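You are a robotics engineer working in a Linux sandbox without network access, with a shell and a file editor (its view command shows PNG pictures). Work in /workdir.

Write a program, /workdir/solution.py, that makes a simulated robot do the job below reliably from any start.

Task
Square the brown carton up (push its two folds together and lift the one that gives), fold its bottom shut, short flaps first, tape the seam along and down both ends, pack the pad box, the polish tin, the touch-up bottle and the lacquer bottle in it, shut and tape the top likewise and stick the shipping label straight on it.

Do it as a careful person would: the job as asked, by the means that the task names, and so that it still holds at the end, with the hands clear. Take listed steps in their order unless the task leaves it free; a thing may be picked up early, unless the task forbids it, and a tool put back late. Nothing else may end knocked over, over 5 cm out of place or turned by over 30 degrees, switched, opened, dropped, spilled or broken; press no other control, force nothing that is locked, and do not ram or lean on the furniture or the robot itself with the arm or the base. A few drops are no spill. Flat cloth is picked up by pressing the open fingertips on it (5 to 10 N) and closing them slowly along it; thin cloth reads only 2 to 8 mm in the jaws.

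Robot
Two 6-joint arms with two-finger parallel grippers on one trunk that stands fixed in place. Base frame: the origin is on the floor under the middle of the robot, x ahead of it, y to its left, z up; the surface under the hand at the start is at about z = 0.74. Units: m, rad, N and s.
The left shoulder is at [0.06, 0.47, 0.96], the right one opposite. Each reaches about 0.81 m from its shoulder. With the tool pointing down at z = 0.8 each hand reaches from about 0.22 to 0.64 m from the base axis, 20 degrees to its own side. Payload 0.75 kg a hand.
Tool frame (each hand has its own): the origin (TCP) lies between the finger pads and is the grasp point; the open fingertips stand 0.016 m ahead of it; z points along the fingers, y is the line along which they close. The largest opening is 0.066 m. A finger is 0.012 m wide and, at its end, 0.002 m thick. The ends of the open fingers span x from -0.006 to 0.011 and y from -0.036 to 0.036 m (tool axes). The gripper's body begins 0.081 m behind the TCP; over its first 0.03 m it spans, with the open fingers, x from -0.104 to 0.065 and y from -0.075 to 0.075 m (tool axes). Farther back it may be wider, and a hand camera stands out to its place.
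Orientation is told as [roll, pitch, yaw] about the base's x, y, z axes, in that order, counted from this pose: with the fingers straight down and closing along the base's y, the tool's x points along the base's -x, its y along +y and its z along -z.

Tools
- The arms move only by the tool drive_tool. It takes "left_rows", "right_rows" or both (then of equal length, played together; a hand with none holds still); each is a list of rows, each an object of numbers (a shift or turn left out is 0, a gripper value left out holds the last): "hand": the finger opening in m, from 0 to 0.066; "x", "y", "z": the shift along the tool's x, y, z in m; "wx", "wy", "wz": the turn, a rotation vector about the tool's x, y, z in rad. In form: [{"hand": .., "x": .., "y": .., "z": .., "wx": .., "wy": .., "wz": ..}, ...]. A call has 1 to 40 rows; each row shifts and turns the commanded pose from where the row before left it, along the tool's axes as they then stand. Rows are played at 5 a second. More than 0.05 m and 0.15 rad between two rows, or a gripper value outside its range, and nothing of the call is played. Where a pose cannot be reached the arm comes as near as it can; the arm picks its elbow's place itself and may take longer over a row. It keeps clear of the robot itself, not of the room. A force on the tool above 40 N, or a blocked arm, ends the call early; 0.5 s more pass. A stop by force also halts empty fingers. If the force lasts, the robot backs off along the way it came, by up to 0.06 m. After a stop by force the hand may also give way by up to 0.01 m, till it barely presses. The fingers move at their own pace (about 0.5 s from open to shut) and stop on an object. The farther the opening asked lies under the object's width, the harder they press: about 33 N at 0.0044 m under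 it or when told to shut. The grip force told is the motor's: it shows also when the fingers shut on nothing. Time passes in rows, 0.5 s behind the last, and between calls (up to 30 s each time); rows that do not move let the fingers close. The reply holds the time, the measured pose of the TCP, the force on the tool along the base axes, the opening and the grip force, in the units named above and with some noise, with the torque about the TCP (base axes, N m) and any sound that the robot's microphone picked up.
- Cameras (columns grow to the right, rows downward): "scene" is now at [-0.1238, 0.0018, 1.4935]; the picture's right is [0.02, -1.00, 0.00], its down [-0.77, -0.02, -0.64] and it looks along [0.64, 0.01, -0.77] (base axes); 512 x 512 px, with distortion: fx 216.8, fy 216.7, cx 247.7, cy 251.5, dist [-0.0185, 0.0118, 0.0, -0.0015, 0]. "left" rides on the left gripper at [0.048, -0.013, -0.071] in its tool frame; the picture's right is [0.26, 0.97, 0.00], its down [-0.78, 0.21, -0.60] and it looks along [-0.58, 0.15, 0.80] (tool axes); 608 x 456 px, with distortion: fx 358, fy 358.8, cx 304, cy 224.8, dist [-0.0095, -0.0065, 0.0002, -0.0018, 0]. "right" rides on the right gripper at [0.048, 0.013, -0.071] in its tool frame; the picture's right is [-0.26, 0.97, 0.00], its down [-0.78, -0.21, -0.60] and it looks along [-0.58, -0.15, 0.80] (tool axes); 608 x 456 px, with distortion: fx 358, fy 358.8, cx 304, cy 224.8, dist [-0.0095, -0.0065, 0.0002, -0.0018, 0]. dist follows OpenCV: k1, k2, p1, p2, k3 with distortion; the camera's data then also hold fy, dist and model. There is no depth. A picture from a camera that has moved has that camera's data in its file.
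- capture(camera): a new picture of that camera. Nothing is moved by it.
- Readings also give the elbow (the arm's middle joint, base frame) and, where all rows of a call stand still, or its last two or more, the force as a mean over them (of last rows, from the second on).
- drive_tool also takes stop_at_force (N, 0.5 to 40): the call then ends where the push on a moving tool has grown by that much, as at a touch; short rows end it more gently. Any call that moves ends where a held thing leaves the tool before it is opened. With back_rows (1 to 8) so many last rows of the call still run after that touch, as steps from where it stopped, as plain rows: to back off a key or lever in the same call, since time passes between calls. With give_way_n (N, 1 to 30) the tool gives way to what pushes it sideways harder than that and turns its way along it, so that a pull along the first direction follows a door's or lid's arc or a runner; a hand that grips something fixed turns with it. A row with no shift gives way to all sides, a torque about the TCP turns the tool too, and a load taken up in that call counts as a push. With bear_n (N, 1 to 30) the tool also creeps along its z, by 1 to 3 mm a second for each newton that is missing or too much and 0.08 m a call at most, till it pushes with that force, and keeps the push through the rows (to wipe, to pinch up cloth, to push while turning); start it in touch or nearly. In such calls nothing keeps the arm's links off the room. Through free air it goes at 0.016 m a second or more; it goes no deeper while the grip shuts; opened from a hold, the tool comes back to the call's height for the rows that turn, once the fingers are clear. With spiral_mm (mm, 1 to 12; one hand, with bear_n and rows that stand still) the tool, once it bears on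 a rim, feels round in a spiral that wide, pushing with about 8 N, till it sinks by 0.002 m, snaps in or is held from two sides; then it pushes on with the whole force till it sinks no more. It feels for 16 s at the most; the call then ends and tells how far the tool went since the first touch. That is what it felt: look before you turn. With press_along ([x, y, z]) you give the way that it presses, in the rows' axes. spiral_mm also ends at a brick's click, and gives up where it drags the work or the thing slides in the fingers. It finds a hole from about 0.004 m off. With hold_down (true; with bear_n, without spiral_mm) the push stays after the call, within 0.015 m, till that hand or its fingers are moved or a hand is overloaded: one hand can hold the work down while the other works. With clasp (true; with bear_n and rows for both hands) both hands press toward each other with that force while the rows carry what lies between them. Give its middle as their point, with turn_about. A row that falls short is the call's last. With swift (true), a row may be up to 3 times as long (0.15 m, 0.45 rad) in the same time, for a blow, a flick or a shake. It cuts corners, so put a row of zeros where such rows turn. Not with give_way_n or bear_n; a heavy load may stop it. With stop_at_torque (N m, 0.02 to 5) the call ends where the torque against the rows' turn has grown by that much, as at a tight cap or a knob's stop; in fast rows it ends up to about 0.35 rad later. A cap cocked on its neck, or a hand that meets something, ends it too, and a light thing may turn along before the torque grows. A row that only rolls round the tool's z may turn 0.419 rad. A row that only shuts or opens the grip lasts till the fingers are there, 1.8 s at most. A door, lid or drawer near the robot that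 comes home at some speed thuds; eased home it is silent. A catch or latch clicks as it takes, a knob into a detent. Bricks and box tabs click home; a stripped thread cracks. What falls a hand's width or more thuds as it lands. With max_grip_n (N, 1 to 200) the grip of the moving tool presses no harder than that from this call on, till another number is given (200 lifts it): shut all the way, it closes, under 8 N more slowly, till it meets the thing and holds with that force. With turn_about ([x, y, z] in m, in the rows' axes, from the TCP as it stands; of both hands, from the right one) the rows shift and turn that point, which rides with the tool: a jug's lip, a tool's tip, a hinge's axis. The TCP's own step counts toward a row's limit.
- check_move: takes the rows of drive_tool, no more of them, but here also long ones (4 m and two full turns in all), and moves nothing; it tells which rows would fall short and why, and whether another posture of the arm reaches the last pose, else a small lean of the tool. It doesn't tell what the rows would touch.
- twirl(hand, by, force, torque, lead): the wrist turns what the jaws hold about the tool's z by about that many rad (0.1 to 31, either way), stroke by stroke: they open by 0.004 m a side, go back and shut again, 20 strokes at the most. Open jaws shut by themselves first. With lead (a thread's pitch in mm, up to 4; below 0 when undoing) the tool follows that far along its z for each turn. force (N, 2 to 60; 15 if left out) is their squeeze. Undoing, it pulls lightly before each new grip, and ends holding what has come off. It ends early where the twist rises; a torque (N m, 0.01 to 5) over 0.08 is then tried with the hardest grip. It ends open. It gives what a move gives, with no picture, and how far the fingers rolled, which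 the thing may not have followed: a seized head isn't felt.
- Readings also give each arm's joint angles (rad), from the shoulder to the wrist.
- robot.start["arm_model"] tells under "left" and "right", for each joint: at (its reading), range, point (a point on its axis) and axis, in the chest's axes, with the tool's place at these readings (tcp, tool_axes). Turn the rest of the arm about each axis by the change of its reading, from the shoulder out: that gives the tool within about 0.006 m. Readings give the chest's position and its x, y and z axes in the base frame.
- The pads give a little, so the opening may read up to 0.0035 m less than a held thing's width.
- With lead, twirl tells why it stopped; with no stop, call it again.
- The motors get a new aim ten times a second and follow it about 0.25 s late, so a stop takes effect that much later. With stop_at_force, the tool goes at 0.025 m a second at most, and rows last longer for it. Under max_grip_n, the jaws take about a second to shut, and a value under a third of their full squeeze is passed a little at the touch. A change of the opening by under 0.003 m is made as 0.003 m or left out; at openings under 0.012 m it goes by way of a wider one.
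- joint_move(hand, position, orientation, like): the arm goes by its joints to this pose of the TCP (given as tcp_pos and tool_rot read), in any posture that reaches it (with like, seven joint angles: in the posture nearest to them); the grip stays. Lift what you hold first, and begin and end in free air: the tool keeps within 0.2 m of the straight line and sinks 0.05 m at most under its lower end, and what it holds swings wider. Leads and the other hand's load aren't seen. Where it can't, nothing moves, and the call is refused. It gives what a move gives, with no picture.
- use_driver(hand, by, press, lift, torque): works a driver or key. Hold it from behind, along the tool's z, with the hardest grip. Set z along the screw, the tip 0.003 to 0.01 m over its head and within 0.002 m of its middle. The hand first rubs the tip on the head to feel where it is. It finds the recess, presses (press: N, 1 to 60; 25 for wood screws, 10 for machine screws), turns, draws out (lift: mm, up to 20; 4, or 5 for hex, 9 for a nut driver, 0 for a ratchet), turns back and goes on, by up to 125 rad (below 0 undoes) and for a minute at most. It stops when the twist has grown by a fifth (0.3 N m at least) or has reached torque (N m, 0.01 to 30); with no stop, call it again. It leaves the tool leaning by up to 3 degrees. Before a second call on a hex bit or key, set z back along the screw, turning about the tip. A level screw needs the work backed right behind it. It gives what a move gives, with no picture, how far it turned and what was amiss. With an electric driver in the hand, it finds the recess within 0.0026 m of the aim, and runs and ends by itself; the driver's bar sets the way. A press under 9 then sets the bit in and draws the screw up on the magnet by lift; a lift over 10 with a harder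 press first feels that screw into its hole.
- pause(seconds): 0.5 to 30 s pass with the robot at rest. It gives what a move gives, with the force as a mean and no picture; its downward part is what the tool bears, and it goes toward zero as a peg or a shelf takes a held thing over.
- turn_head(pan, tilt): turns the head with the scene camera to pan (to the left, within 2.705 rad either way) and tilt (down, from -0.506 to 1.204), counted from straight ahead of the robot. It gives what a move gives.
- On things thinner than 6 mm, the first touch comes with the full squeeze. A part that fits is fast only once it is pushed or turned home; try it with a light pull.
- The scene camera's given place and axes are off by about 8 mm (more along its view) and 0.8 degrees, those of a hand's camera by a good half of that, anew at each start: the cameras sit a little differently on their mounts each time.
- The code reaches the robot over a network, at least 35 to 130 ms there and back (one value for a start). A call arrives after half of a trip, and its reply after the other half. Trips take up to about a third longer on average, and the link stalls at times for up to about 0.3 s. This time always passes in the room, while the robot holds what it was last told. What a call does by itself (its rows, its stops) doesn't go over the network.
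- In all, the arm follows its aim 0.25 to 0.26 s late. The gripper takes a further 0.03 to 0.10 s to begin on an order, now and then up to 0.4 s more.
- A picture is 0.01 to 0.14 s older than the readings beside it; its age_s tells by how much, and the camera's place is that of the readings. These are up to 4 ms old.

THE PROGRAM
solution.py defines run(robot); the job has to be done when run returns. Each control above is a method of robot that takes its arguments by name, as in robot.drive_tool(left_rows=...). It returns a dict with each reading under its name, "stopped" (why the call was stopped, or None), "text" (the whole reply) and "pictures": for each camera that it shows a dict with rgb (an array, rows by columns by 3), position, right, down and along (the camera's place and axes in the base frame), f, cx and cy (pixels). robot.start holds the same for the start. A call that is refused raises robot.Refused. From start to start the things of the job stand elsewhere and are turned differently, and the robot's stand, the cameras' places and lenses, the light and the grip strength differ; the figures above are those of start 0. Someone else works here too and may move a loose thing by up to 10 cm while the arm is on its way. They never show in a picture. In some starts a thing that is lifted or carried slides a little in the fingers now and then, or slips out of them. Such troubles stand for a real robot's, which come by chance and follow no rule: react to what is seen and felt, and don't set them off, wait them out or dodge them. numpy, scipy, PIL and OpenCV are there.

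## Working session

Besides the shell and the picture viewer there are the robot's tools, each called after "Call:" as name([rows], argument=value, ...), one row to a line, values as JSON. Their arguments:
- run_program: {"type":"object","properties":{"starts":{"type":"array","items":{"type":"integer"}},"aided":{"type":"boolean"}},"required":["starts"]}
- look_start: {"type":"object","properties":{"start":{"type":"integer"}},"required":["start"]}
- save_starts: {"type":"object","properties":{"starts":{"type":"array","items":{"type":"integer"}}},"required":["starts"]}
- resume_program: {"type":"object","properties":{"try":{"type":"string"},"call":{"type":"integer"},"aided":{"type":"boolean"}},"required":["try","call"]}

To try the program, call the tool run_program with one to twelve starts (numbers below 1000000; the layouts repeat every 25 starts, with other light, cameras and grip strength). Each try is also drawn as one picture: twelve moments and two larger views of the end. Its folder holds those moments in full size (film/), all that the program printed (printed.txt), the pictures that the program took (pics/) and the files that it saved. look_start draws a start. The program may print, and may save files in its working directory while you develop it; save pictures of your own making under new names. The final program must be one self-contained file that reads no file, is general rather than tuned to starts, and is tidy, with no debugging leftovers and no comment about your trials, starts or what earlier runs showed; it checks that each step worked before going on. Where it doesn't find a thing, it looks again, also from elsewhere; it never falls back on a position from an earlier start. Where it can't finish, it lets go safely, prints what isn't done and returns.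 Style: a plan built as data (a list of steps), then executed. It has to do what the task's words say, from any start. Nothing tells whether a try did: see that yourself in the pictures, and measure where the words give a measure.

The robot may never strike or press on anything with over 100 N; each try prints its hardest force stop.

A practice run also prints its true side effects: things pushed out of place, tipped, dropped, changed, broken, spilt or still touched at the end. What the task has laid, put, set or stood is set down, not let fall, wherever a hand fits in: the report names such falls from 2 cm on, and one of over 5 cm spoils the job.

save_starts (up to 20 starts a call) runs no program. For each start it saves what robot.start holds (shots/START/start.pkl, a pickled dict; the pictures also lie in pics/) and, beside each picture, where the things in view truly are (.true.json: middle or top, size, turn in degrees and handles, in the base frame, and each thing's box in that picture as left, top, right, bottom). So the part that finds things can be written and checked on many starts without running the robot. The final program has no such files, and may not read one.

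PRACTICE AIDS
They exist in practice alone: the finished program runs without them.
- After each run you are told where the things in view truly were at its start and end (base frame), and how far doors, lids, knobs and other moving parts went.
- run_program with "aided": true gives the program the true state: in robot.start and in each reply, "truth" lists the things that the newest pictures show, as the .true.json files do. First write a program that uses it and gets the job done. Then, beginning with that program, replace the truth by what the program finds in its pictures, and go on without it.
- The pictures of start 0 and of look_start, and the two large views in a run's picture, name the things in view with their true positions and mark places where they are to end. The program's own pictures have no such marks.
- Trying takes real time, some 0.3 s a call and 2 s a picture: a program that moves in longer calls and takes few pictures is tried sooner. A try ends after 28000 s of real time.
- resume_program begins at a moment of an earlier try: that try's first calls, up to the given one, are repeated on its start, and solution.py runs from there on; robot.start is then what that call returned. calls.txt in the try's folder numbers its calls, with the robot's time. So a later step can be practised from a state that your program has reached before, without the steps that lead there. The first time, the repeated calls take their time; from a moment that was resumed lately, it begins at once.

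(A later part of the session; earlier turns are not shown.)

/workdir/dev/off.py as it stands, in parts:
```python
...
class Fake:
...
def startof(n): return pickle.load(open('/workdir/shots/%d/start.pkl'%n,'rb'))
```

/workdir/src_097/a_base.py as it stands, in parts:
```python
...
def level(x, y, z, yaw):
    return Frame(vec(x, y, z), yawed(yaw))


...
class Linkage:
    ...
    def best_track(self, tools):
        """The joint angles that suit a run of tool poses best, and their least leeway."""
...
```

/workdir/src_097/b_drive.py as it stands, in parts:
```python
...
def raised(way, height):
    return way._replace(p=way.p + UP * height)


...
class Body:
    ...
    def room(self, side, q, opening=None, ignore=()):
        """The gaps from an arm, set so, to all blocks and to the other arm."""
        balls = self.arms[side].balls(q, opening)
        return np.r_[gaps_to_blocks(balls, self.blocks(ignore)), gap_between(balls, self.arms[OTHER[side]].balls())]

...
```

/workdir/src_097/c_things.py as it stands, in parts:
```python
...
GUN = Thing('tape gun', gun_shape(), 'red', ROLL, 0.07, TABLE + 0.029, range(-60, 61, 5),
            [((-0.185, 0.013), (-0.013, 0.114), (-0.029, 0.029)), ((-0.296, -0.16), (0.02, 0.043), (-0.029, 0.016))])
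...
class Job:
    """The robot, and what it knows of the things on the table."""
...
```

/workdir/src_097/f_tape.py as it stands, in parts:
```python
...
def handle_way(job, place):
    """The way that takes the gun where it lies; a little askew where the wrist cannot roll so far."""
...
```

View /tmp/a.png

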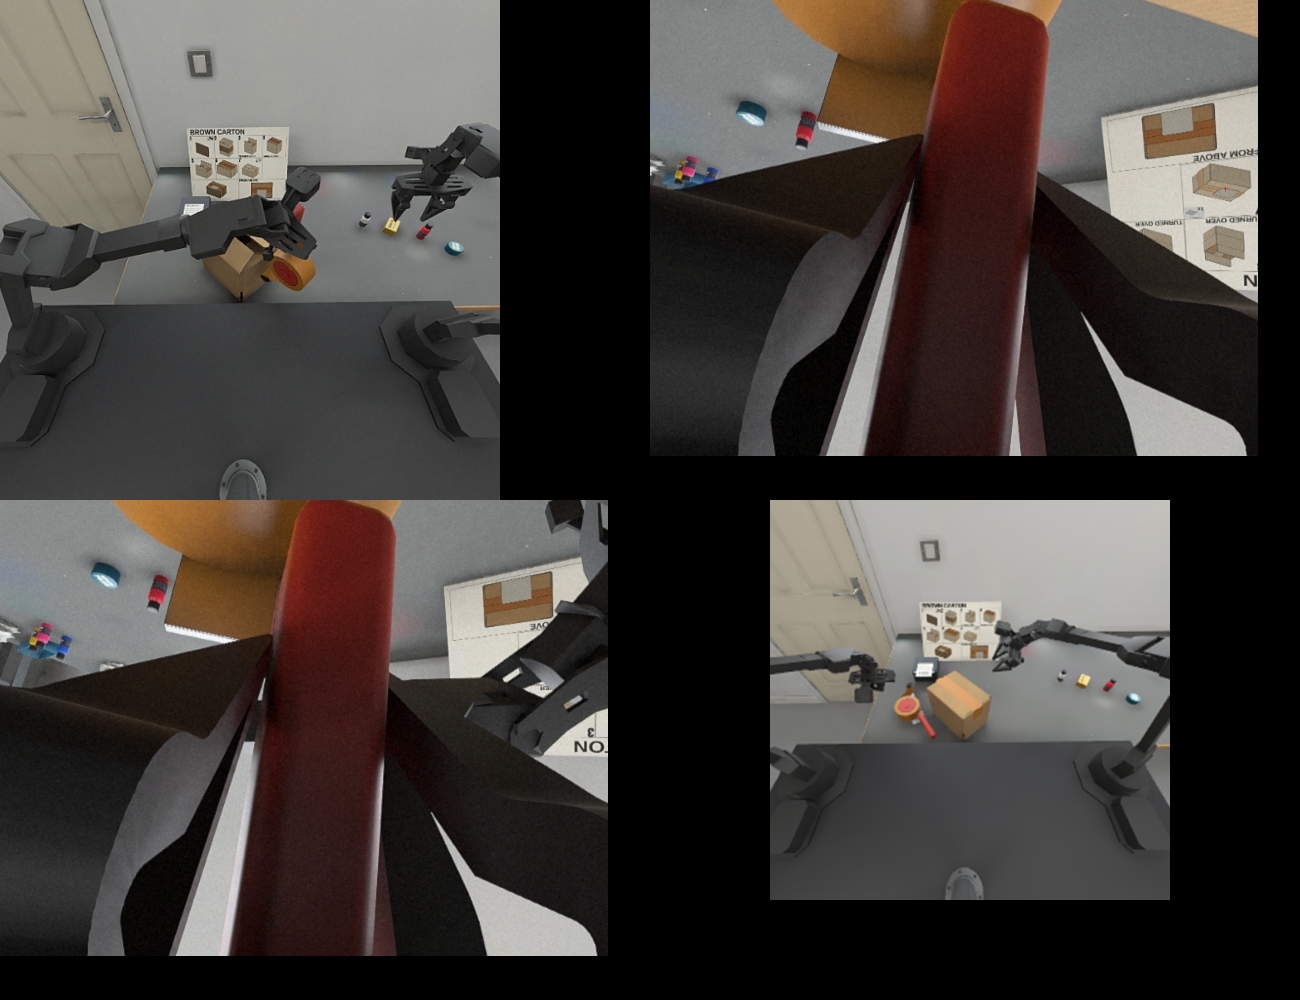

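```bash
cd /workdir && grep -l "held thing left" runs/*/log.txt runs/*/printed.txt 2>/dev/null | while read f; do grep -H "held thing left" $f | grep -v "^.*   > " | cut -c1-260; done | tail -50; sed -n 1,80p dev/sim.py
```

```text
runs/078_start10/log.txt:   FAIL #211 c49 stopped in row 7 (right hand): the held thing left the tool; the commanded pose is now the measured one @ set_goods_aside>carry>carry>pick_good>follow>play>take>take
runs/081_start22/log.txt:   FAIL #198 c47 stopped in row 5 (right hand): the held thing left the tool; the commanded pose is now the measured one @ set_goods_aside>carry>carry>set_good>travel
runs/081_start22/log.txt:   FAIL #234 c55 stopped in row 8 (right hand): the held thing left the tool; the commanded pose is now the measured one @ set_goods_aside>carry>carry>set_good>travel
runs/084_start10/log.txt:   FAIL #157 c43 stopped in row 1 (right hand): the held thing left the tool; the commanded pose is now the measured one @ set_goods_aside>carry>carry>set_good>travel
runs/084_start10/log.txt:   FAIL #222 c55 stopped in row 8 (right hand): the held thing left the tool; the commanded pose is now the measured one @ set_goods_aside>carry>carry>set_good>travel
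runs/084_start15/log.txt:   FAIL #140 c41 stopped in row 4 (right hand): the held thing left the tool; the commanded pose is now the measured one @ set_goods_aside>carry>carry>set_good>travel
runs/085_start10/log.txt:   FAIL #153 c43 stopped in row 8 (right hand): the held thing left the tool; the commanded pose is now the measured one @ set_goods_aside>carry>carry>pick_good
runs/085_start18/log.txt:   FAIL #417 c115 stopped in row 7 (left hand): the held thing left the tool; the commanded pose is now the measured one @ tape_seam>take_gun>shift>glide
runs/085_start2/log.txt:   FAIL #772 c208 stopped in row 32 (left hand): the held thing left the tool; the commanded pose is now the measured one @ tape_seam>put_gun_back>travel
runs/085_start22/log.txt:   FAIL #732 c197 stopped in row 10 (left hand): the held thing left the tool; the commanded pose is now the measured one @ tape_seam>take_gun>shift>glide
runs/087_start53/log.txt:   FAIL #293 c60 stopped in row 8 (right hand): the held thing left the tool; the commanded pose is now the measured one @ set_goods_aside>move_toward_parking>carry>carry>pick_good
runs/087_start53/log.txt:   FAIL #686 c174 stopped in row 6 (right hand): the held thing left the tool; the commanded pose is now the measured one @ pack>travel
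runs/087_start56/log.txt:   FAIL #403 c108 stopped in row 7 (left hand): the held thing left the tool; the commanded pose is now the measured one @ tape_seam>take_gun>shift>glide
runs/087_start61/log.txt:   FAIL #400 c109 stopped in row 5 (left hand): the held thing left the tool; the commanded pose is now the measured one @ tape_seam>lay_tape>approach_carton>approach>travel
runs/089_start58/log.txt:   FAIL #169 c45 stopped in row 8 (right hand): the held thing left the tool; the commanded pose is now the measured one @ set_goods_aside>move_toward_parking>carry>carry>pick_good
runs/089_start58/log.txt:   FAIL #233 c52 stopped in row 6 (left hand): the held thing left the tool; the commanded pose is now the measured one @ set_goods_aside>move_toward_parking>carry>carry>set_good>travel
runs/089_start62/log.txt:   FAIL #139 c41 stopped in row 4 (right hand): the held thing left the tool; the commanded pose is now the measured one @ set_goods_aside>move_toward_parking>carry>carry>set_good>travel
runs/089_start68/log.txt:   FAIL #645 c174 stopped in row 6 (right hand): the held thing left the tool; the commanded pose is now the measured one @ pack>pick_good
runs/089_start71/log.txt:   FAIL #559 c152 stopped in row 8 (right hand): the held thing left the tool; the commanded pose is now the measured one @ pack>pick_good
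runs/089_start71/log.txt:   FAIL #780 c207 stopped in row 14 (left hand): the held thing left the tool; the commanded pose is now the measured one @ tape_seam>take_gun>shift>glide
runs/093_start203/log.txt:   FAIL #261 c52 stopped in row 27 (right hand): the held thing left the tool; the commanded pose is now the measured one @ aside>set_goods_aside>move_toward_parking>carry>carry>set_good>travel
runs/094_start212/log.txt:   FAIL #187 c50 stopped in row 1 (right hand): the held thing left the tool; the commanded pose is now the measured one @ aside>set_goods_aside>move_toward_parking>carry>carry>set_good>travel
runs/078_start10/printed.txt:Trying to set the goods aside: stopped in row 7 (right hand): the held thing left the tool; the commanded pose is now the measured one.
runs/081_start21/printed.txt:Letting go: stopped in row 5 (left hand): the held thing left the tool; the commanded pose is now the measured one.
runs/081_start22/printed.txt:Trying to set the goods aside: stopped in row 5 (right hand): the held thing left the tool; the commanded pose is now the measured one.
runs/081_start22/printed.txt:Trying to set the goods aside: stopped in row 8 (right hand): the held thing left the tool; the commanded pose is now the measured one.
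runs/084_start10/printed.txt:Trying to set the goods aside: stopped in row 1 (right hand): the held thing left the tool; the commanded pose is now the measured one.
runs/084_start10/printed.txt:Trying to set the goods aside: stopped in row 8 (right hand): the held thing left the tool; the commanded pose is now the measured one.
runs/084_start15/printed.txt:Trying to set the goods aside: stopped in row 4 (right hand): the held thing left the tool; the commanded pose is now the measured one.
runs/085_start10/printed.txt:Trying to set the goods aside: stopped in row 8 (right hand): the held thing left the tool; the commanded pose is now the measured one.
runs/085_start18/printed.txt:Trying to tape the bottom: stopped in row 7 (left hand): the held thing left the tool; the commanded pose is now the measured one.
runs/085_start2/printed.txt:Trying to tape the top: stopped in row 32 (left hand): the held thing left the tool; the commanded pose is now the measured one.
runs/085_start22/printed.txt:Trying to tape the top: stopped in row 10 (left hand): the held thing left the tool; the commanded pose is now the measured one.
runs/087_start53/printed.txt:Trying to set the goods aside: stopped in row 8 (right hand): the held thing left the tool; the commanded pose is now the measured one.
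runs/087_start53/printed.txt:Letting go: stopped (right hand): the held thing left the tool; the commanded pose is now the measured one.
runs/087_start53/printed.txt:Trying to pack the polish tin: stopped in row 6 (right hand): the held thing left the tool; the commanded pose is now the measured one.
runs/087_start56/printed.txt:Trying to tape the bottom: stopped in row 7 (left hand): the held thing left the tool; the commanded pose is now the measured one.
runs/087_start61/printed.txt:Trying to tape the bottom: stopped in row 5 (left hand): the held thing left the tool; the commanded pose is now the measured one.
runs/089_start58/printed.txt:Trying to set the goods aside: stopped in row 8 (right hand): the held thing left the tool; the commanded pose is now the measured one.
runs/089_start58/printed.txt:Trying to set the goods aside: stopped in row 6 (left hand): the held thing left the tool; the commanded pose is now the measured one.
runs/089_start62/printed.txt:Trying to set the goods aside: stopped in row 4 (right hand): the held thing left the tool; the commanded pose is now the measured one.
runs/089_start68/printed.txt:Trying to pack the lacquer bottle: stopped in row 6 (right hand): the held thing left the tool; the commanded pose is now the measured one.
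runs/089_start71/printed.txt:Trying to pack the pad box: stopped in row 8 (right hand): the held thing left the tool; the commanded pose is now the measured one.
runs/089_start71/printed.txt:Trying to tape the top: stopped in row 14 (left hand): the held thing left the tool; the commanded pose is now the measured one.
runs/092_start107/printed.txt:Trying to pack the polish tin: stopped in row 1 (right hand): the held thing left the tool; the commanded pose is now the measured one.
runs/093_start203/printed.txt:Trying to set the goods aside: stopped in row 27 (right hand): the held thing left the tool; the commanded pose is now the measured one.
runs/094_start212/printed.txt:Trying to set the goods aside: stopped in row 1 (right hand): the held thing left the tool; the commanded pose is now the measured one.
runs/097_start114/printed.txt:Trying to set the goods aside: stopped in row 5 (right hand): the held thing left the tool; the commanded pose is now the measured one.
runs/097_start114/printed.txt:Trying to tape the bottom: stopped in row 5 (left hand): the held thing left the tool; the commanded pose is now the measured one.
runs/097_start117/printed.txt:Trying to pack the pad box: stopped in row 5 (right hand): the held thing left the tool; the commanded pose is now the measured one.
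# offline logic test: fake kinematic robot, vision replaced by the truth; reports failures and least gaps per step
import glob,sys,pickle,time,traceback
for f in sorted(glob.glob('/workdir/src/*.py')): exec(compile(open(f).read(),f,'exec'))
exec(open('/workdir/dev/lay.py').read().split("if __name__")[0])
s_=open('/workdir/dev/off.py').read(); exec(s_[s_.index('class Fake'):])
np.set_printoptions(suppress=True,linewidth=200,precision=3)
LEAF=pickle.load(open('/workdir/dev/leaf.pkl','rb'))
def simulate(n):
    seed,n=n,n%25; o=lay(n); F=Fake(startof(n)); job=Job(F); b=job.body; out=[]
    if seed>=25:
        rnd=np.random.default_rng(seed); E=np.load('/workdir/dev/errs.npy'); k=2*rnd.integers(len(E)//2)
        for i,a in enumerate(b.arms.values()): a.errors=E[k+i]
    T={g.name:level(*o[g.name]['centre'][:2],TABLE,o[g.name]['yaw']) for g in GOODS}
    x=o.get('red tape gun',dict(centre=[.474,.363,.769],yaw=9)); T[GUN.name]=level(*x['centre'],x['yaw'])*level(.1415,-.0505,0,0)
    x=o['shipping label']; T['label']=level(*x['centre'],x['yaw']+90)
    yaw=o['brown carton inside']['yaw']+90; p=vec(*o['brown carton back wall']['centre'])+heading(yaw+90)*.14; T['carton']=level(p[0],p[1],TABLE,yaw)
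    G=globals(); G.update(ORIG)
    class V: frame=None
    Eyes.snap=lambda s,c:V(); Eyes.calibrate=lambda s,v,sh,f:(f,.9)
    G['hunt']=lambda job,th,v,**k:[T[th.name]]; G['shows_tape']=lambda *a:True
    G['sighting']=lambda th,v,g,*a:(.9,T[th.name] if norm(T[th.name].p-g.p)<.03 else g)
    def lac(job,shape_for,gs,sp): watch(job,job.carton.place(corners_of(shape_for(*gs[0])).mean(0))); return vec(*gs[0])
    G['look_at_carton']=lac
    G['fit']=lambda v,m,g,*a:Fit(vec(*g),.9,100,0)
    def sg(job,side,frame,h,**k): T[job.held[side][0].name]=frame; ORIG['set_good'](job,side,frame,h,**k); F.held[side]=0
    G['set_good']=sg
    def pg(job,good,side,hold): F.held[side]=good.spans[0][1][1]*2; ORIG['pick_good'](job,good,side,hold)
    G['pick_good']=pg
    def ca(job,good,side,hold,goal): info.append('%s:%s%d'%(good.name[:3],side[0],np.degrees(np.arccos(-hold.R[2,2])))); ORIG['carry'](job,good,side,hold,goal)
    G['carry']=ca
    def tg(job): F.held['left']=.02; ORIG['take_gun'](job); F.held['left']=0
    G['take_gun']=tg
    def pp(job,l): r=ORIG['plan_pinch'](job,l); info.append('pinch%d/%d'%r); return r
    G['plan_pinch']=pp
    class S(list):
        def __contains__(s,x): return True
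    b.sounds=S(); worst={}; info=[]
    leaf=block(level(*LEAF[n][0],LEAF[n][1])*Frame(ZERO,turn_about((0,1,0),27)),(0,.01),(-.21,.21),(0,.297)) if n not in (5,6,13) else block(Frame(vec(.7,0,.74),turn_about((0,1,0),27)),(0,.01),(-.3,.3),(0,.297))
    play=Body.play
    def spy(tracks,**k):
        L=max(map(len,tracks.values())); fn=sys._getframe(2).f_code.co_name
        for i in range(0,L,2):
            balls={s:b.arms[s].balls(*((tracks[s][min(i,len(tracks[s])-1)][:2]) if s in tracks else ())) for s in SIDES}
            names=['deck','foot','foot','post','leaf']+[k for k,bs in b.things.items() if k not in('carton','backdrop','unknown') for _ in bs]; blocks=FIXTURES[1:]+[leaf]+[x for k,bs in b.things.items() if k not in('carton','backdrop','unknown') for x in bs]
            for s in tracks:
                for nm,g in list(zip(names,gaps_to_blocks(balls[s],blocks)))+[('arm',gap_between(*balls.values()))]:
                    if nm=='foot' or (nm=='label' and b.arms[s].load.balls.size==4) or (nm in (x.name for x in GOODS) and fn in('pick_good','set_good','carry')) or (nm==GUN.name and fn in('take_gun','put_gun_back','glide')) or (nm=='label' and fn=='peel_label'): continue
                    key=(cur[0],s[0],nm[:6])
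                    if VERB and g<LIM: print(key,fn,i,L,round(g*1e3),b.arms[s].posture(tracks[s][min(i,len(tracks[s])-1)][0]).tool.p)
                    if g<worst.get(key,LIM): worst[key]=g
        play(b,tracks,**k)
    b.play=spy; cur=['']; t0=time.time()
    for i,st in enumerate(PLAN):
        cur[0]='%d%s'%(i,getattr(st.action,'func',st.action).__name__[:10])
        try: st.action(job); require(st.check(job),'check')
        except Failure as f:
            out.append('FAIL %s: %s @%s'%(cur[0],f,'>'.join('%s:%d'%(x.name,x.lineno) for x in traceback.extract_tb(sys.exc_info()[2])[1:-1]))); break
    return '%2d t=%d cpu=%d %s %s | %s'%(seed,F.t,time.time()-t0,' '.join(info),' '.join(out),' '.join('%s/%s/%s=%d'%(*k,v*1e3) for k,v in worst.items() if not (k[2]=='arm' and v>.0015 or k[0].startswith('18') and k[2]=='label')))
_req=require
def require(c,t): _req(c or 'roller' in t,t)
LIM=.004; import os; VERB=os.environ.get('VERB')
ORIG={k:globals()[k] for k in('set_good','pick_good','carry','take_gun','plan_pinch')}
if __name__=='__main__':
    from multiprocessing import Pool
    with Pool(2,maxtasksperchild=1) as p:
        for r in p.imap(simulate,[int(a) for a in sys.argv[1:]] or range(25)): print(r,flush=True)
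```

```bash
cd /workdir && cat src/a_base.py | sed -n 1,288p
```

```text
"""Makes up a flat carton, tapes it, packs it and labels it, with two arms and three cameras.

Lengths are in metres and forces in newtons. Joint angles are in radians, all other angles in degrees.
"""
import itertools
import math
from collections import namedtuple
from functools import partial

import cv2
import numpy as np
from scipy.optimize import least_squares
from scipy.spatial.transform import Rotation

SIDES = ('left', 'right')
OTHER = {'left': 'right', 'right': 'left'}
INWARD = {'left': -1.0, 'right': 1.0}       # the way along y from each arm to the robot's middle
TABLE, DECK = 0.74, 0.83                    # the heights of the table and of the robot's deck
WIDE = 0.066                                # the fingers' largest opening
ZERO = np.zeros(3)
UP = np.array([0.0, 0.0, 1.0])


class Failure(Exception):
    """A step did not do what it was meant to."""


def require(condition, complaint):
    if not condition:
        raise Failure(complaint)


# ---------------------------------------------------------------- geometry

def vec(*values):
    return np.array(values, float)


def norm(v):
    return float(np.linalg.norm(v))


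def unit(v):
    return np.asarray(v, float) / norm(v)


def sin(degrees):
    return math.sin(math.radians(degrees))


def cos(degrees):
    return math.cos(math.radians(degrees))


def heading(azimuth):
    return vec(cos(azimuth), sin(azimuth), 0)


def azimuth_of(v):
    return math.degrees(math.atan2(v[1], v[0]))


def wrap(degrees, period=360):
    return (degrees + period / 2) % period - period / 2


def rot_y(radians):
    c, s = math.cos(radians), math.sin(radians)
    return np.array([[c, 0, s], [0, 1, 0], [-s, 0, c]])


def rot_z(radians):
    c, s = math.cos(radians), math.sin(radians)
    return np.array([[c, -s, 0], [s, c, 0], [0, 0, 1]])


def yawed(degrees):
    return rot_z(math.radians(degrees))


def turn(rotation_vector):
    return cv2.Rodrigues(np.asarray(rotation_vector, float))[0]


def turn_about(axis, degrees):
    return turn(unit(axis) * math.radians(degrees))


def turn_between(first, second):
    """The rotation vector from one set of axes to another, in the first."""
    return Rotation.from_matrix(first.T @ second).as_rotvec()


def axes_from(z, x):
    z = unit(z)
    x = unit(x - z * np.dot(x, z))
    return np.c_[x, np.cross(z, x), z]


def leaning(toward, lean):
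    """Tool axes with the fingers down and pointing `lean` degrees toward a level direction.

    The bulky side of the hand (its -x) faces that direction too.
    """
    return axes_from(toward * sin(lean) - UP * cos(lean), -toward * cos(lean) - UP * sin(lean))


class Frame(namedtuple('Frame', 'p R')):
    """A place and three axes."""

    def at(self, *local):
        return self.p + self.R @ vec(*local)

    def place(self, points):
        return self.p + np.asarray(points, float) @ self.R.T

    def local(self, points):
        return (np.asarray(points, float) - self.p) @ self.R

    def __mul__(self, other):
        return Frame(self.place(other.p), self.R @ other.R)

    def moved(self, shift, angle=0.0):
        """Shifted along the base's axes and turned about the vertical."""
        return Frame(self.p + shift, yawed(angle) @ self.R)

    @property
    def is_upright(self):
        return self.R[2, 2] > 0.9

    @property
    def inverse(self):
        return Frame(self.local(ZERO), self.R.T)

    @property
    def yaw(self):
        return azimuth_of(self.R[:, 0])


def level(x, y, z, yaw):
    return Frame(vec(x, y, z), yawed(yaw))


Block = namedtuple('Block', 'frame half')


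def block(frame, xs, ys, zs):
    """The block that spans these ranges along a frame's axes."""
    span = np.array([xs, ys, zs], float)
    return Block(Frame(frame.place(span.mean(1)), frame.R), np.abs(span[:, 1] - span[:, 0]) / 2)


# ---------------------------------------------------------------- the arms' build

BASE = Frame(ZERO, np.eye(3))
HAND_DOWN = np.diag([-1.0, 1.0, -1.0])
SHOULDER = {'left': vec(0.06, 0.47, 0.96), 'right': vec(0.06, -0.47, 0.96)}
UPPER_ARM, ELBOW_OFFSET, FOREARM, HAND = math.hypot(0.3, 0.06), math.atan2(0.06, 0.3), 0.3, 0.1997
JOINT_LOW = vec(-3.054, -1.815, 0.3, -3.054, -1.8326, -3.054)     # the elbow is kept a little bent
JOINT_HIGH = vec(3.054, 1.2217, 3.1067, 3.054, 2.199, 3.054)
TIP = 0.016                                                     # the fingertips, ahead of the TCP
TIP_BACK, TIP_MIDDLE, TIP_FRONT = -0.005, 0.001, 0.008          # and their span along the tool's x

# How far a joint stays behind its aim: by friction, under the arm's weight, and under a torque.
FRICTION = vec(0.0022, 0.003, 0.006, 0.0035, 0.004, 0.0025)
FRICTION_BY_LOAD = vec(0, 0.0017, 0, 0, 0, 0)
SAG = vec(0, 0.0031, 0.0026, 0.011, 0, 0)
STIFFNESS = vec(70, 420, 360, 60, 70, 12)

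Posture = namedtuple('Posture', 'tool elbow wrist pivots axes')


def leeway(q):
    """How far the joints are from their ends; below zero where they cannot be set so."""
    return -1.0 if q is None else float(min((q - JOINT_LOW).min(), (JOINT_HIGH - q).min()))


class Linkage:
    """An arm's links. Joint angles are those that the motors read.

    Six of its nine errors are what the true angles exceed them by; the other three shift the whole arm.
    """

    def __init__(self, side, errors=np.zeros(9)):
        self.side, self.errors = side, errors

    @property
    def shoulder(self):
        return SHOULDER[self.side] + self.errors[6:]

    def posture(self, q):
        sign, shoulder, q = INWARD[self.side], self.shoulder, q + self.errors[:6]
        base = rot_z(sign * q[0])
        elbow = shoulder + base @ rot_y(q[1] + ELBOW_OFFSET)[:, 2] * UPPER_ARM
        forearm = base @ rot_y(q[1] + q[2]) @ rot_z(sign * q[3])
        wrist = elbow + forearm[:, 2] * FOREARM
        R = forearm @ rot_y(q[4]) @ rot_z(sign * q[5])
        axes = np.array([sign * UP, base[:, 1], base[:, 1], sign * forearm[:, 2], forearm[:, 1], sign * R[:, 2]])
        pivots = np.array([shoulder, shoulder, elbow, wrist, wrist, wrist])
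        return Posture(Frame(wrist + R[:, 2] * HAND, R), elbow, wrist, pivots, axes)

    def choices(self, tool):
        """The joint angles that put the tool there: with the wrist bent either way, or none if it is too far."""
        sign, reach = INWARD[self.side], tool.p - tool.R[:, 2] * HAND - self.shoulder
        bend = (reach @ reach - UPPER_ARM ** 2 - FOREARM ** 2) / (2 * UPPER_ARM * FOREARM)
        if abs(bend) > 1:
            return []
        bend = math.acos(bend)
        swing = math.atan2(reach[1], reach[0])
        slope = math.atan2(math.hypot(*reach[:2]), reach[2])
        slope -= math.atan2(FOREARM * math.sin(bend), UPPER_ARM + FOREARM * math.cos(bend))
        M = (rot_z(swing) @ rot_y(slope + bend)).T @ tool.R
        arm = sign * swing, slope - ELBOW_OFFSET, bend + ELBOW_OFFSET
        return [vec(*arm, sign * math.atan2(way * M[1, 2], way * M[0, 2]), way * math.acos(np.clip(M[2, 2], -1, 1)),
                    sign * math.atan2(way * M[2, 1], -way * M[2, 0])) - self.errors[:6] for way in (1, -1)]

    def most_leeway(self, tool):
        return max(map(leeway, self.choices(tool)), default=-1)

    def joints_near(self, tool, q):
        return min(self.choices(tool), key=lambda choice: np.abs(choice - q).max(), default=None)

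    def trace(self, tools, q):
        """The joint angles for a run of tool poses, going on from q; None where the arm cannot follow."""
        track = []
        for tool in tools:
            before, q = q, self.joints_near(tool, q)
            if leeway(q) <= 0 or np.abs(q - before).max() > 1.2:
                return None
            track.append(q)
        return track

    def best_track(self, tools):
        """The joint angles that suit a run of tool poses best, and their least leeway."""
        def merit(option):
            track, least = option
            return min(least, 0.25) - 0.02 * abs(track[0][3])

        tracks = filter(None, (self.trace(tools, q) for q in self.choices(tools[0])))
        return max(((track, min(map(leeway, track))) for track in tracks), key=merit, default=(None, -1.0))


AS_DRAWN = {side: Linkage(side) for side in SIDES}      # what the robot's own readings and aims go by


def joint_torques(arm_posture, point, force):
    return (np.cross(point - arm_posture.pivots, force) * arm_posture.axes).sum(1)


def weight_torques(arm_posture):
    tool, elbow, wrist, pivots, _ = arm_posture
    links = ((0.8, pivots[0] + (elbow - pivots[0]) * 0.68), (0.32, elbow + (wrist - elbow) * 0.35),
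             (0.41, elbow + (wrist - elbow) * 0.8), (0.12, tool.at(0, 0, -0.155)), (0.6, tool.at(-0.015, 0, -0.095)))
    return sum(joint_torques(arm_posture, middle, -9.81 * mass * UP) * (np.arange(6) <= last)
               for last, (mass, middle) in enumerate(links, 1))


def hand_balls(opening):
    """Balls (x, y, z, radius, in tool axes) that fill out the fingers, the gripper and its cameras."""
    finger = ((0.001, 0.002, 0.008, 0.008), (0.003, 0.005, -0.01, 0.012),
              (0.003, 0.01, -0.035, 0.018), (-0.002, 0.014, -0.065, 0.026))
    balls = [(x, way * (opening / 2 + y), z, radius) for way in (-1, 1) for x, y, z, radius in finger]
    balls += [(0, y, -0.099, 0.026) for y in (-0.056, -0.019, 0.019, 0.056)]
    balls += [(0.046, 0, -0.08, 0.026), (-0.08, 0, -0.106, 0.033), (-0.045, 0, -0.135, 0.03),
              (0, 0, -0.135, 0.04), (0, 0, -0.17, 0.038), (0, 0, -0.2, 0.042)]
    return np.array(balls)


def arm_balls(arm_posture, on_hand):
    """The balls of a whole arm in the base frame; `on_hand` are those that ride with the tool."""
    tool, elbow, wrist, pivots, _ = arm_posture
    shares = np.linspace(0.16, 1, 6)[:, None]
    links = np.r_[wrist + (elbow - wrist) * shares, elbow + (pivots[0] - elbow) * shares[:3]]
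    return np.r_[np.c_[tool.place(on_hand[:, :3]), on_hand[:, 3]], np.c_[links, np.full(len(links), 0.045)]]


def gaps_to_blocks(balls, blocks):
    """For each block, how far the nearest ball is from it."""
    middles, axes, halves = (np.array(part) for part in zip(*((b.frame.p, b.frame.R, b.half) for b in blocks)))
    over = np.abs((balls[None, :, :3] - middles[:, None]) @ axes) - halves[:, None]
    return (np.linalg.norm(np.maximum(over, 0), axis=2) + np.minimum(over.max(2), 0) - balls[:, 3]).min(1)


def gap_between(first, second):
    apart = np.linalg.norm(first[:, None, :3] - second[None, :, :3], axis=2)
    return (apart - first[:, None, 3] - second[None, :, 3]).min()
```

```bash
cd /workdir && for d in 085_start2 087_start61 085_start18 085_start22 087_start56 089_start71; do echo == $d; grep -n -A40 "held thing left.*left hand\|left hand): the held thing" runs/$d/log.txt | grep -i "gun\|FAIL\|##" | cut -c1-190 | head -8; done; cat dev/lay.py | head -30; sed -n '/class Fake/,$p' dev/off.py | head -50
```

```text
== 085_start2
302:   > #772 stopped in row 32 (left hand): the held thing left the tool; the commanded pose is now the measured one | travel<put_gun_back
303:   FAIL #772 c208 stopped in row 32 (left hand): the held thing left the tool; the commanded pose is now the measured one @ tape_seam>put_gun_back>travel
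307-## stick the label on #785 c213 t=1550
327-## put the tape gun back #845 c230 t=1670
328-   meas #851 c232 inspect<locate tape gun sup 0.03 seen 461 None guess off (78 40 0) tilt 0
329-   hunt #857 c234 tape gun (474 317) y0 | true (475 313 769) y-2
330-   meas #863 c236 inspect<locate tape gun sup 0.84 seen 471 (470 308 769) y-2 err (-4 -4 0) y-0.7 tilt 0
331-   meas #866 c237 confirm<take_gun tape gun sup 0.95 seen 173 (471 310 769) y-2 err (-4 -3 0) y-0.1 tilt 0
== 087_start61
115:   FAIL #400 c109 stopped in row 5 (left hand): the held thing left the tool; the commanded pose is now the measured one @ tape_seam>lay_tape>approach_carton>approach>travel
119-   FAIL check #409 c112
120-   meas #416 c114 inspect<locate tape gun sup 0.02 seen 428 None None None
121-   hunt #422 c116 tape gun | true None
122-   hunt #429 c119 tape gun | true None
123-   hunt #436 c122 tape gun | true None
124-   hunt #443 c125 tape gun | true None
125-   FAIL #443 c125 the tape gun is not to be seen @ tape_seam>take_gun>find
== 085_start18
163:   FAIL #417 c115 stopped in row 7 (left hand): the held thing left the tool; the commanded pose is now the measured one @ tape_seam>take_gun>shift>glide
174-   FAIL check #428 c118
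175-   meas #435 c120 inspect<locate tape gun sup 0.88 seen 426 (599 293 769) y6 err (-1 -6 0) y-1.4 tilt 0
176-   meas #438 c121 confirm<take_gun tape gun sup 0.89 seen 193 (598 294 769) y6 err (-1 -5 0) y-1.0 tilt 0
177-   #443 c121 take_gun wait fb=52 kb=52 kt=-6 lb=90 lt=12 lw=89 c(293 73 861) y-138 t90 | miss (-1 0 -2) (-1 0 0) op (22 66) 
178-   #445 c121 take_gun wait fb=52 kb=52 lb=90 lt=12 lw=89 rb=88 c(293 73 861) y-138 t90 | miss (-3 -1 -6) (-2 -1 1) op (22 66) ROLLER (341 58 -120) pitch 132 roll 47 yaw 34 | mine (339 58
== 085_start22
282:   FAIL #732 c197 stopped in row 10 (left hand): the held thing left the tool; the commanded pose is now the measured one @ tape_seam>take_gun>shift>glide
286-   FAIL check #741 c200
287-   meas #748 c202 inspect<locate tape gun sup 0.86 seen 377 (533 222 769) y0 err (-1 0 0) y-0.5 tilt 0
288-   meas #751 c203 confirm<take_gun tape gun sup 0.86 seen 196 (531 224 769) y0 err (-3 2 0) y-0.0 tilt 0
289-   #758 c203 take_gun wait fb=90 ft=52 kb=90 kt=48 lb=89 lt=89 lw=87 rt=90 c(403 -56 792) y-136 t90 | miss (-2 2 -2) (-5 -3 -2) op (22 66) 
290-   #760 c203 take_gun wait fb=90 ft=52 kb=90 kt=48 lb=89 lt=89 lw=87 rt=90 c(403 -56 792) y-136 t90 | miss (-2 2 -6) (-5 -3 -2) op (22 66) ROLLER (260 65 -53) pitch 128 roll 46 yaw 30 | 
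== 087_start56
133:   FAIL #403 c108 stopped in row 7 (left hand): the held thing left the tool; the commanded pose is now the measured one @ tape_seam>take_gun>shift>glide
137-   FAIL check #414 c111
138-   meas #421 c113 inspect<locate tape gun sup 0.85 seen 404 (655 274 769) y-7 err (4 -5 0) y-1.3 tilt 0
139-   meas #424 c114 confirm<take_gun tape gun sup 0.97 seen 179 (655 276 769) y-6 err (4 -3 0) y-0.7 tilt 0
140-   #431 c114 take_gun wait fb=52 kb=52 kt=2 lb=90 lw=88 c(291 70 861) y-136 t90 | miss (-1 -1 -2) (-2 -2 0) op (22 66) 
141-   #433 c114 take_gun wait fb=52 kb=52 lb=90 lw=88 rb=88 c(291 70 861) y-136 t90 | miss (-3 -1 -4) (-2 -3 0) op (22 66) ROLLER (377 2 -115) pitch 125 roll 48 yaw 23 | mine (375 3 -119)
== 089_start71
254:   FAIL #780 c207 stopped in row 14 (left hand): the held thing left the tool; the commanded pose is now the measured one @ tape_seam>take_gun>shift>glide
258-   FAIL check #789 c210
259-   meas #796 c212 inspect<locate tape gun sup 0.90 seen 474 (520 306 769) y-11 err (-6 1 0) y-0.3 tilt 0
260-   meas #799 c213 confirm<take_gun tape gun sup 0.94 seen 179 (520 306 769) y-11 err (-6 2 0) y-0.0 tilt 0
261-   #804 c213 take_gun wait ft=52 kb=90 kt=51 lb=89 lt=90 lw=88 rb=89 rt=90 mid(361 -5 792) c(411 -57 792) y-138 t90 | miss (-1 1 -2) (-3 -2 -1) op (22 66) 
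262-   #806 c213 take_gun wait ft=52 kb=90 kt=51 lb=89 lt=90 lw=88 rt=90 mid(361 -5 792) c(411 -57 792) y-138 t90 | miss (-2 1 -5) (-3 -2 -1) op (22 66) ROLLER (307 152 -48) pitch 123 roll 4
import json,glob,numpy as np,cv2
def lay(s):
    o={}
    for c in ('left','right','scene'):
        d=json.load(open('/workdir/shots/%d/pics/000_%s.true.json'%(s,c)))
        for v in d.values():
            if isinstance(v,list):
                for x in v: o[x['name']]=x
    return o
if __name__=='__main__':
    ims=[]
    for s in range(25):
        o=lay(s); im=np.full((210,345,3),255,np.uint8)
        P=lambda x,y:(int((0.65-y)*300),int((0.85-x)*300))
        def box(c,yaw,x0,x1,y0,y1,col):
            a=np.radians(yaw); R=np.array([[np.cos(a),-np.sin(a)],[np.sin(a),np.cos(a)]])
            cv2.fillPoly(im,[np.array([P(*(c[:2]+R@p)) for p in ([x0,y0],[x1,y0],[x1,y1],[x0,y1])])],col)
        for x in np.arange(.2,.81,.1): cv2.line(im,P(x,.65),P(x,-.5),(230,230,230))
        for y in np.arange(-.5,.61,.1): cv2.line(im,P(.15,y),P(.85,y),(230,230,230) if abs(y)>.01 else (150,150,150))
        for n,x in o.items():
            if 'size' not in x or 'centre' not in x: continue
            c=np.array(x['centre']); a,b=x['size'][0]/2,x['size'][1]/2
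            if n=='brown carton': box(c,x['yaw'],-.1,.24,-.121,.121,(120,180,220))
            elif n=='red tape gun': box(c,x['yaw'],-.153,-.02,-.029,-.009,(0,0,255)); box(c,x['yaw'],-.02,.09,-.05,.062,(0,140,255)); box(c,x['yaw'],.09,.153,-.062,-.025,(0,140,255))
            else: box(c,x['yaw'],-a,a,-b,b,{'pad box':(0,220,220),'polish tin':(160,160,0),'touch-up bottle':(0,0,200),'lacquer bottle':(200,0,200),'shipping label':(0,200,0)}.get(n,(60,60,60)))
        cv2.putText(im,str(s),(3,14),0,.5,0); cv2.rectangle(im,(0,0),(344,209),0); ims.append(im)
    cv2.imwrite('/tmp/m.png',np.vstack([np.hstack(ims[i:i+5]) for i in range(0,25,5)]))
class Fake:
    class Refused(Exception): pass
    def __init__(s,start):
        s.start=start; s.r={k:v for k,v in start.items() if k!='pictures'}; s.t=0; s.held={}
        s.T={h:Arm.read_tool(type('a',(),{'side':h}),start) for h in SIDES}; s.q={h:np.delete(vec(*start[h+'_joint angles']),2) for h in SIDES}
    def rep(s):
        r=dict(s.r); r['stopped']=None; r['text']=''; r['time']=s.t
        for h in SIDES:
            r[h+'_tcp_pos']=s.T[h].p.tolist(); r[h+'_tool_rot']=Rotation.from_matrix(s.T[h].R@HAND_DOWN).as_euler('xyz').tolist(); r[h+'_joint angles']=np.insert(s.q[h],2,0).tolist()
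        return r
    def drive_tool(s,left_rows=(),right_rows=(),**k):
        for h,rows in (('left',left_rows),('right',right_rows)):
            assert len(rows)<=40
            for r in rows:
                d=vec(*[r.get(a,0) for a in 'xyz']); w=vec(*[r.get('w'+a,0) for a in 'xyz']); assert norm(d)<=.05 and norm(w)<=.15
                s.T[h]=s.T[h]*Frame(d,turn(w)); q=AS_DRAWN[h].joints_near(s.T[h],s.q[h])
                if q is None: print('FAKE out of reach',h)
                else: s.q[h]=q
                if 'hand' in r: s.r[h+'_opening']=max(r['hand'],s.held.get(h,0))
        s.t+=max(len(left_rows),len(right_rows))/5+.6; return s.rep()
    def joint_move(s,hand,position,orientation,like):
        s.T[hand]=Frame(vec(*position),Rotation.from_euler('xyz',orientation).as_matrix()@HAND_DOWN); s.q[hand]=AS_DRAWN[hand].joints_near(s.T[hand],np.delete(like,2)); s.t+=1; return s.rep()
    def pause(s,seconds): s.t+=seconds; return s.rep()
    def turn_head(s,pan,tilt): return s.rep()
    def capture(s,camera): return {'pictures':{camera:None}}
def startof(n): return pickle.load(open('/workdir/shots/%d/start.pkl'%n,'rb'))
```

```bash
cd /workdir && export OMP_NUM_THREADS=1 OPENBLAS_NUM_THREADS=1; cat > /tmp/g.py <<'E'
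import glob,pickle
for f in sorted(glob.glob('/workdir/src/*.py')): exec(compile(open(f).read(),f,'exec'))
s_=open('/workdir/dev/off.py').read(); exec(s_[s_.index('class Fake'):])
job=Job(Fake(startof(0))); arm=job.body.arms['left']
yaws=range(-180,180,15)
print(' '*12,' '.join('%4d'%y for y in yaws))
for x in (.25,.33,.42,.5,.58):
  for y in (-.1,0.05,.16,.27,.38,.5):
    row=[]
    for yaw in yaws:
        place=level(x,y,GUN.z,yaw)*level(.187,-.0316,0,0)
        w=handle_way(job,place); tr,l=arm.best_track([raised(w,h) for h in (0,.08,.26)])
        s='.' 
        if tr:
            g=job.body.room('left',tr[0],0.05)[1:-1].min(); s='%d'%(l*100) if g>0 else 'x'
        row.append(s)
    print('%.2f %5.2f  '%(x,y),' '.join('%4s'%s for s in row))
E
python /tmp/g.py
```

```text
             -180 -165 -150 -135 -120 -105  -90  -75  -60  -45  -30  -15    0   15   30   45   60   75   90  105  120  135  150  165
0.25 -0.10      .    .    .    .    .    .    .    .    .    .    .    .    .    .    .    .    .    .    .    .    .    .    .    .
0.25  0.05     50   53   55   57   59    x    x    x    x    x    x    x    x    x    x    x    x    x    x    x   35   37   40   44
0.25  0.16     62   67   72   77   80    x    x    x    x    x    x    x    x    x    x    x    x    x    x    x   54   54   56   59
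0.25  0.27     64   67   71   71   68    x    x    x    x    x    x    x    x    x    x    x    x    x    x    x   60   59   60   61
0.25  0.38     58   57   55   52   49    x    x    x    x    x    x    x    x    x    x    x    x    x    x    x   58   58   58   58
0.25  0.50     53   53   52   51   49    x    x    x    x    x    x    x    x    x    x    x    x    x    x    x   46   49   51   52
0.33 -0.10      .    .    .    .    .    .    .    .    .    .    .    .    .    .    .    .    .    .    .    .    .    .    .    .
0.33  0.05     34   41   44   46   49   51   52   24   13   14   42   51   49   47   45   42   37   30   24   20   18   19   23   28
0.33  0.16     54   59   64   67   69   70   70   42   13   10   28   57   71   69   68   66   61   56   52   49   47   47   48   50
0.33  0.27     60   63   67   71   76   81   86   67   38    8   10   34   64   86   82   77   72   67   63   60   58   57   57   58
0.33  0.38     60   61   64   67   71   74   71   68   65   45   15   10   29   59   66   69   72   73   69   66   63   61   59   59
0.33  0.50     59   59   60   62   65   68   71   68   65   62   59   35   10    9   39   60   62   65   69   72   68   65   62   60
0.42 -0.10      .    .    .    .    .    .    .    .    .    .    .    .    .    .    .    .    .    .    .    .    .    .    .    .
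0.42  0.05      .    .    .    3    9   27   36   37   10   10   26   37   31   18   10    .    .    .    .    .    .    .    .    .
0.42  0.16     37   42   48   50   52   55   57   56   28   10   11   40   58   56   54   51   49   46   40   35   32   31   31   33
0.42  0.27     49   53   57   62   66   68   70   71   51   22   10   18   48   72   70   68   66   63   58   53   50   48   47   47
0.42  0.38     53   55   58   62   67   72   76   78   80   52   23   11   19   48   77   78   77   72   67   62   59   56   54   53
0.42  0.50     54   54   56   58   62   66   71   76   80   81   60   30   12   11   41   70   81   79   74   69   64   60   57   55
0.50 -0.10      .    .    .    .    .    .    .    .    .    .    .    .    .    .    .    .    .    .    .    .    .    .    .    .
0.50  0.05      .    .    .    .    .    .    .    .    .    .    .    .    .    .    .    .    .    .    .    .    .    .    .    .
0.50  0.16      .    .    .   12   23   36   38   41   37    9   11   28   41   39   37   28   10    4    .    .    .    .    .    .
0.50  0.27     30   34   39   45   48   50   52   54   56   30   13    9   37   56   54   52   49   47   44   38   33   29   27   28
0.50  0.38     39   41   45   49   55   57   59   61   63   55   26    9   13   42   64   62   60   58   56   52   47   43   40   39
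0.50  0.50     41   41   43   46   51   56   59   61   63   65   56   27   10   12   41   65   64   62   60   58   54   49   45   42
0.58 -0.10      .    .    .    .    .    .    .    .    .    .    .    .    .    .    .    .    .    .    .    .    .    .    .    .
0.58  0.05      .    .    .    .    .    .    .    .    .    .    .    .    .    .    .    .    .    .    .    .    .    .    .    .
0.58  0.16      .    .    .    .    .    .    .    .    .    .    .    .    .    .    .    .    .    .    .    .    .    .    .    .
0.58  0.27      .    .    .    .    .    .   11   21   32   34   13   13   29   34   24   10    .    .    .    .    .    .    .    .
0.58  0.38      .    .    .   10   15   30   37   40   42   44   28   12    9   37   44   42   39   36   26    8    2    .    .    .
0.58  0.50      .    .    .   11   15   29   37   40   42   45   46   25    8   13   40   46   43   41   38   34   21    8    .    .
```

```bash
cd /workdir && grep -h "MOVED" runs/08[4-9]_*/log.txt runs/09*/log.txt | awk '{print $3}' | sort | uniq -c; grep -H "MOVED.*gun" runs/08[4-9]_*/log.txt runs/09*/log.txt | cut -c1-200 | head -30; grep -h "not where it was\|has been moved" runs/0[89]*/printed.txt | sort | uniq -c
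```

```text
     56 c
     30 lacquer_bottle
    106 pad_box
     16 polish_tin
     41 shipping_label
     35 touch-up_bottle
      2 Trying to pack the pad box: the pad box is not where it was.
      1 Trying to pack the polish tin: the polish tin is not where it was.
      5 Trying to set the goods aside: the lacquer bottle is not where it was.
     10 Trying to set the goods aside: the pad box is not where it was.
      3 Trying to set the goods aside: the polish tin is not where it was.
      2 Trying to set the goods aside: the touch-up bottle is not where it was.
```

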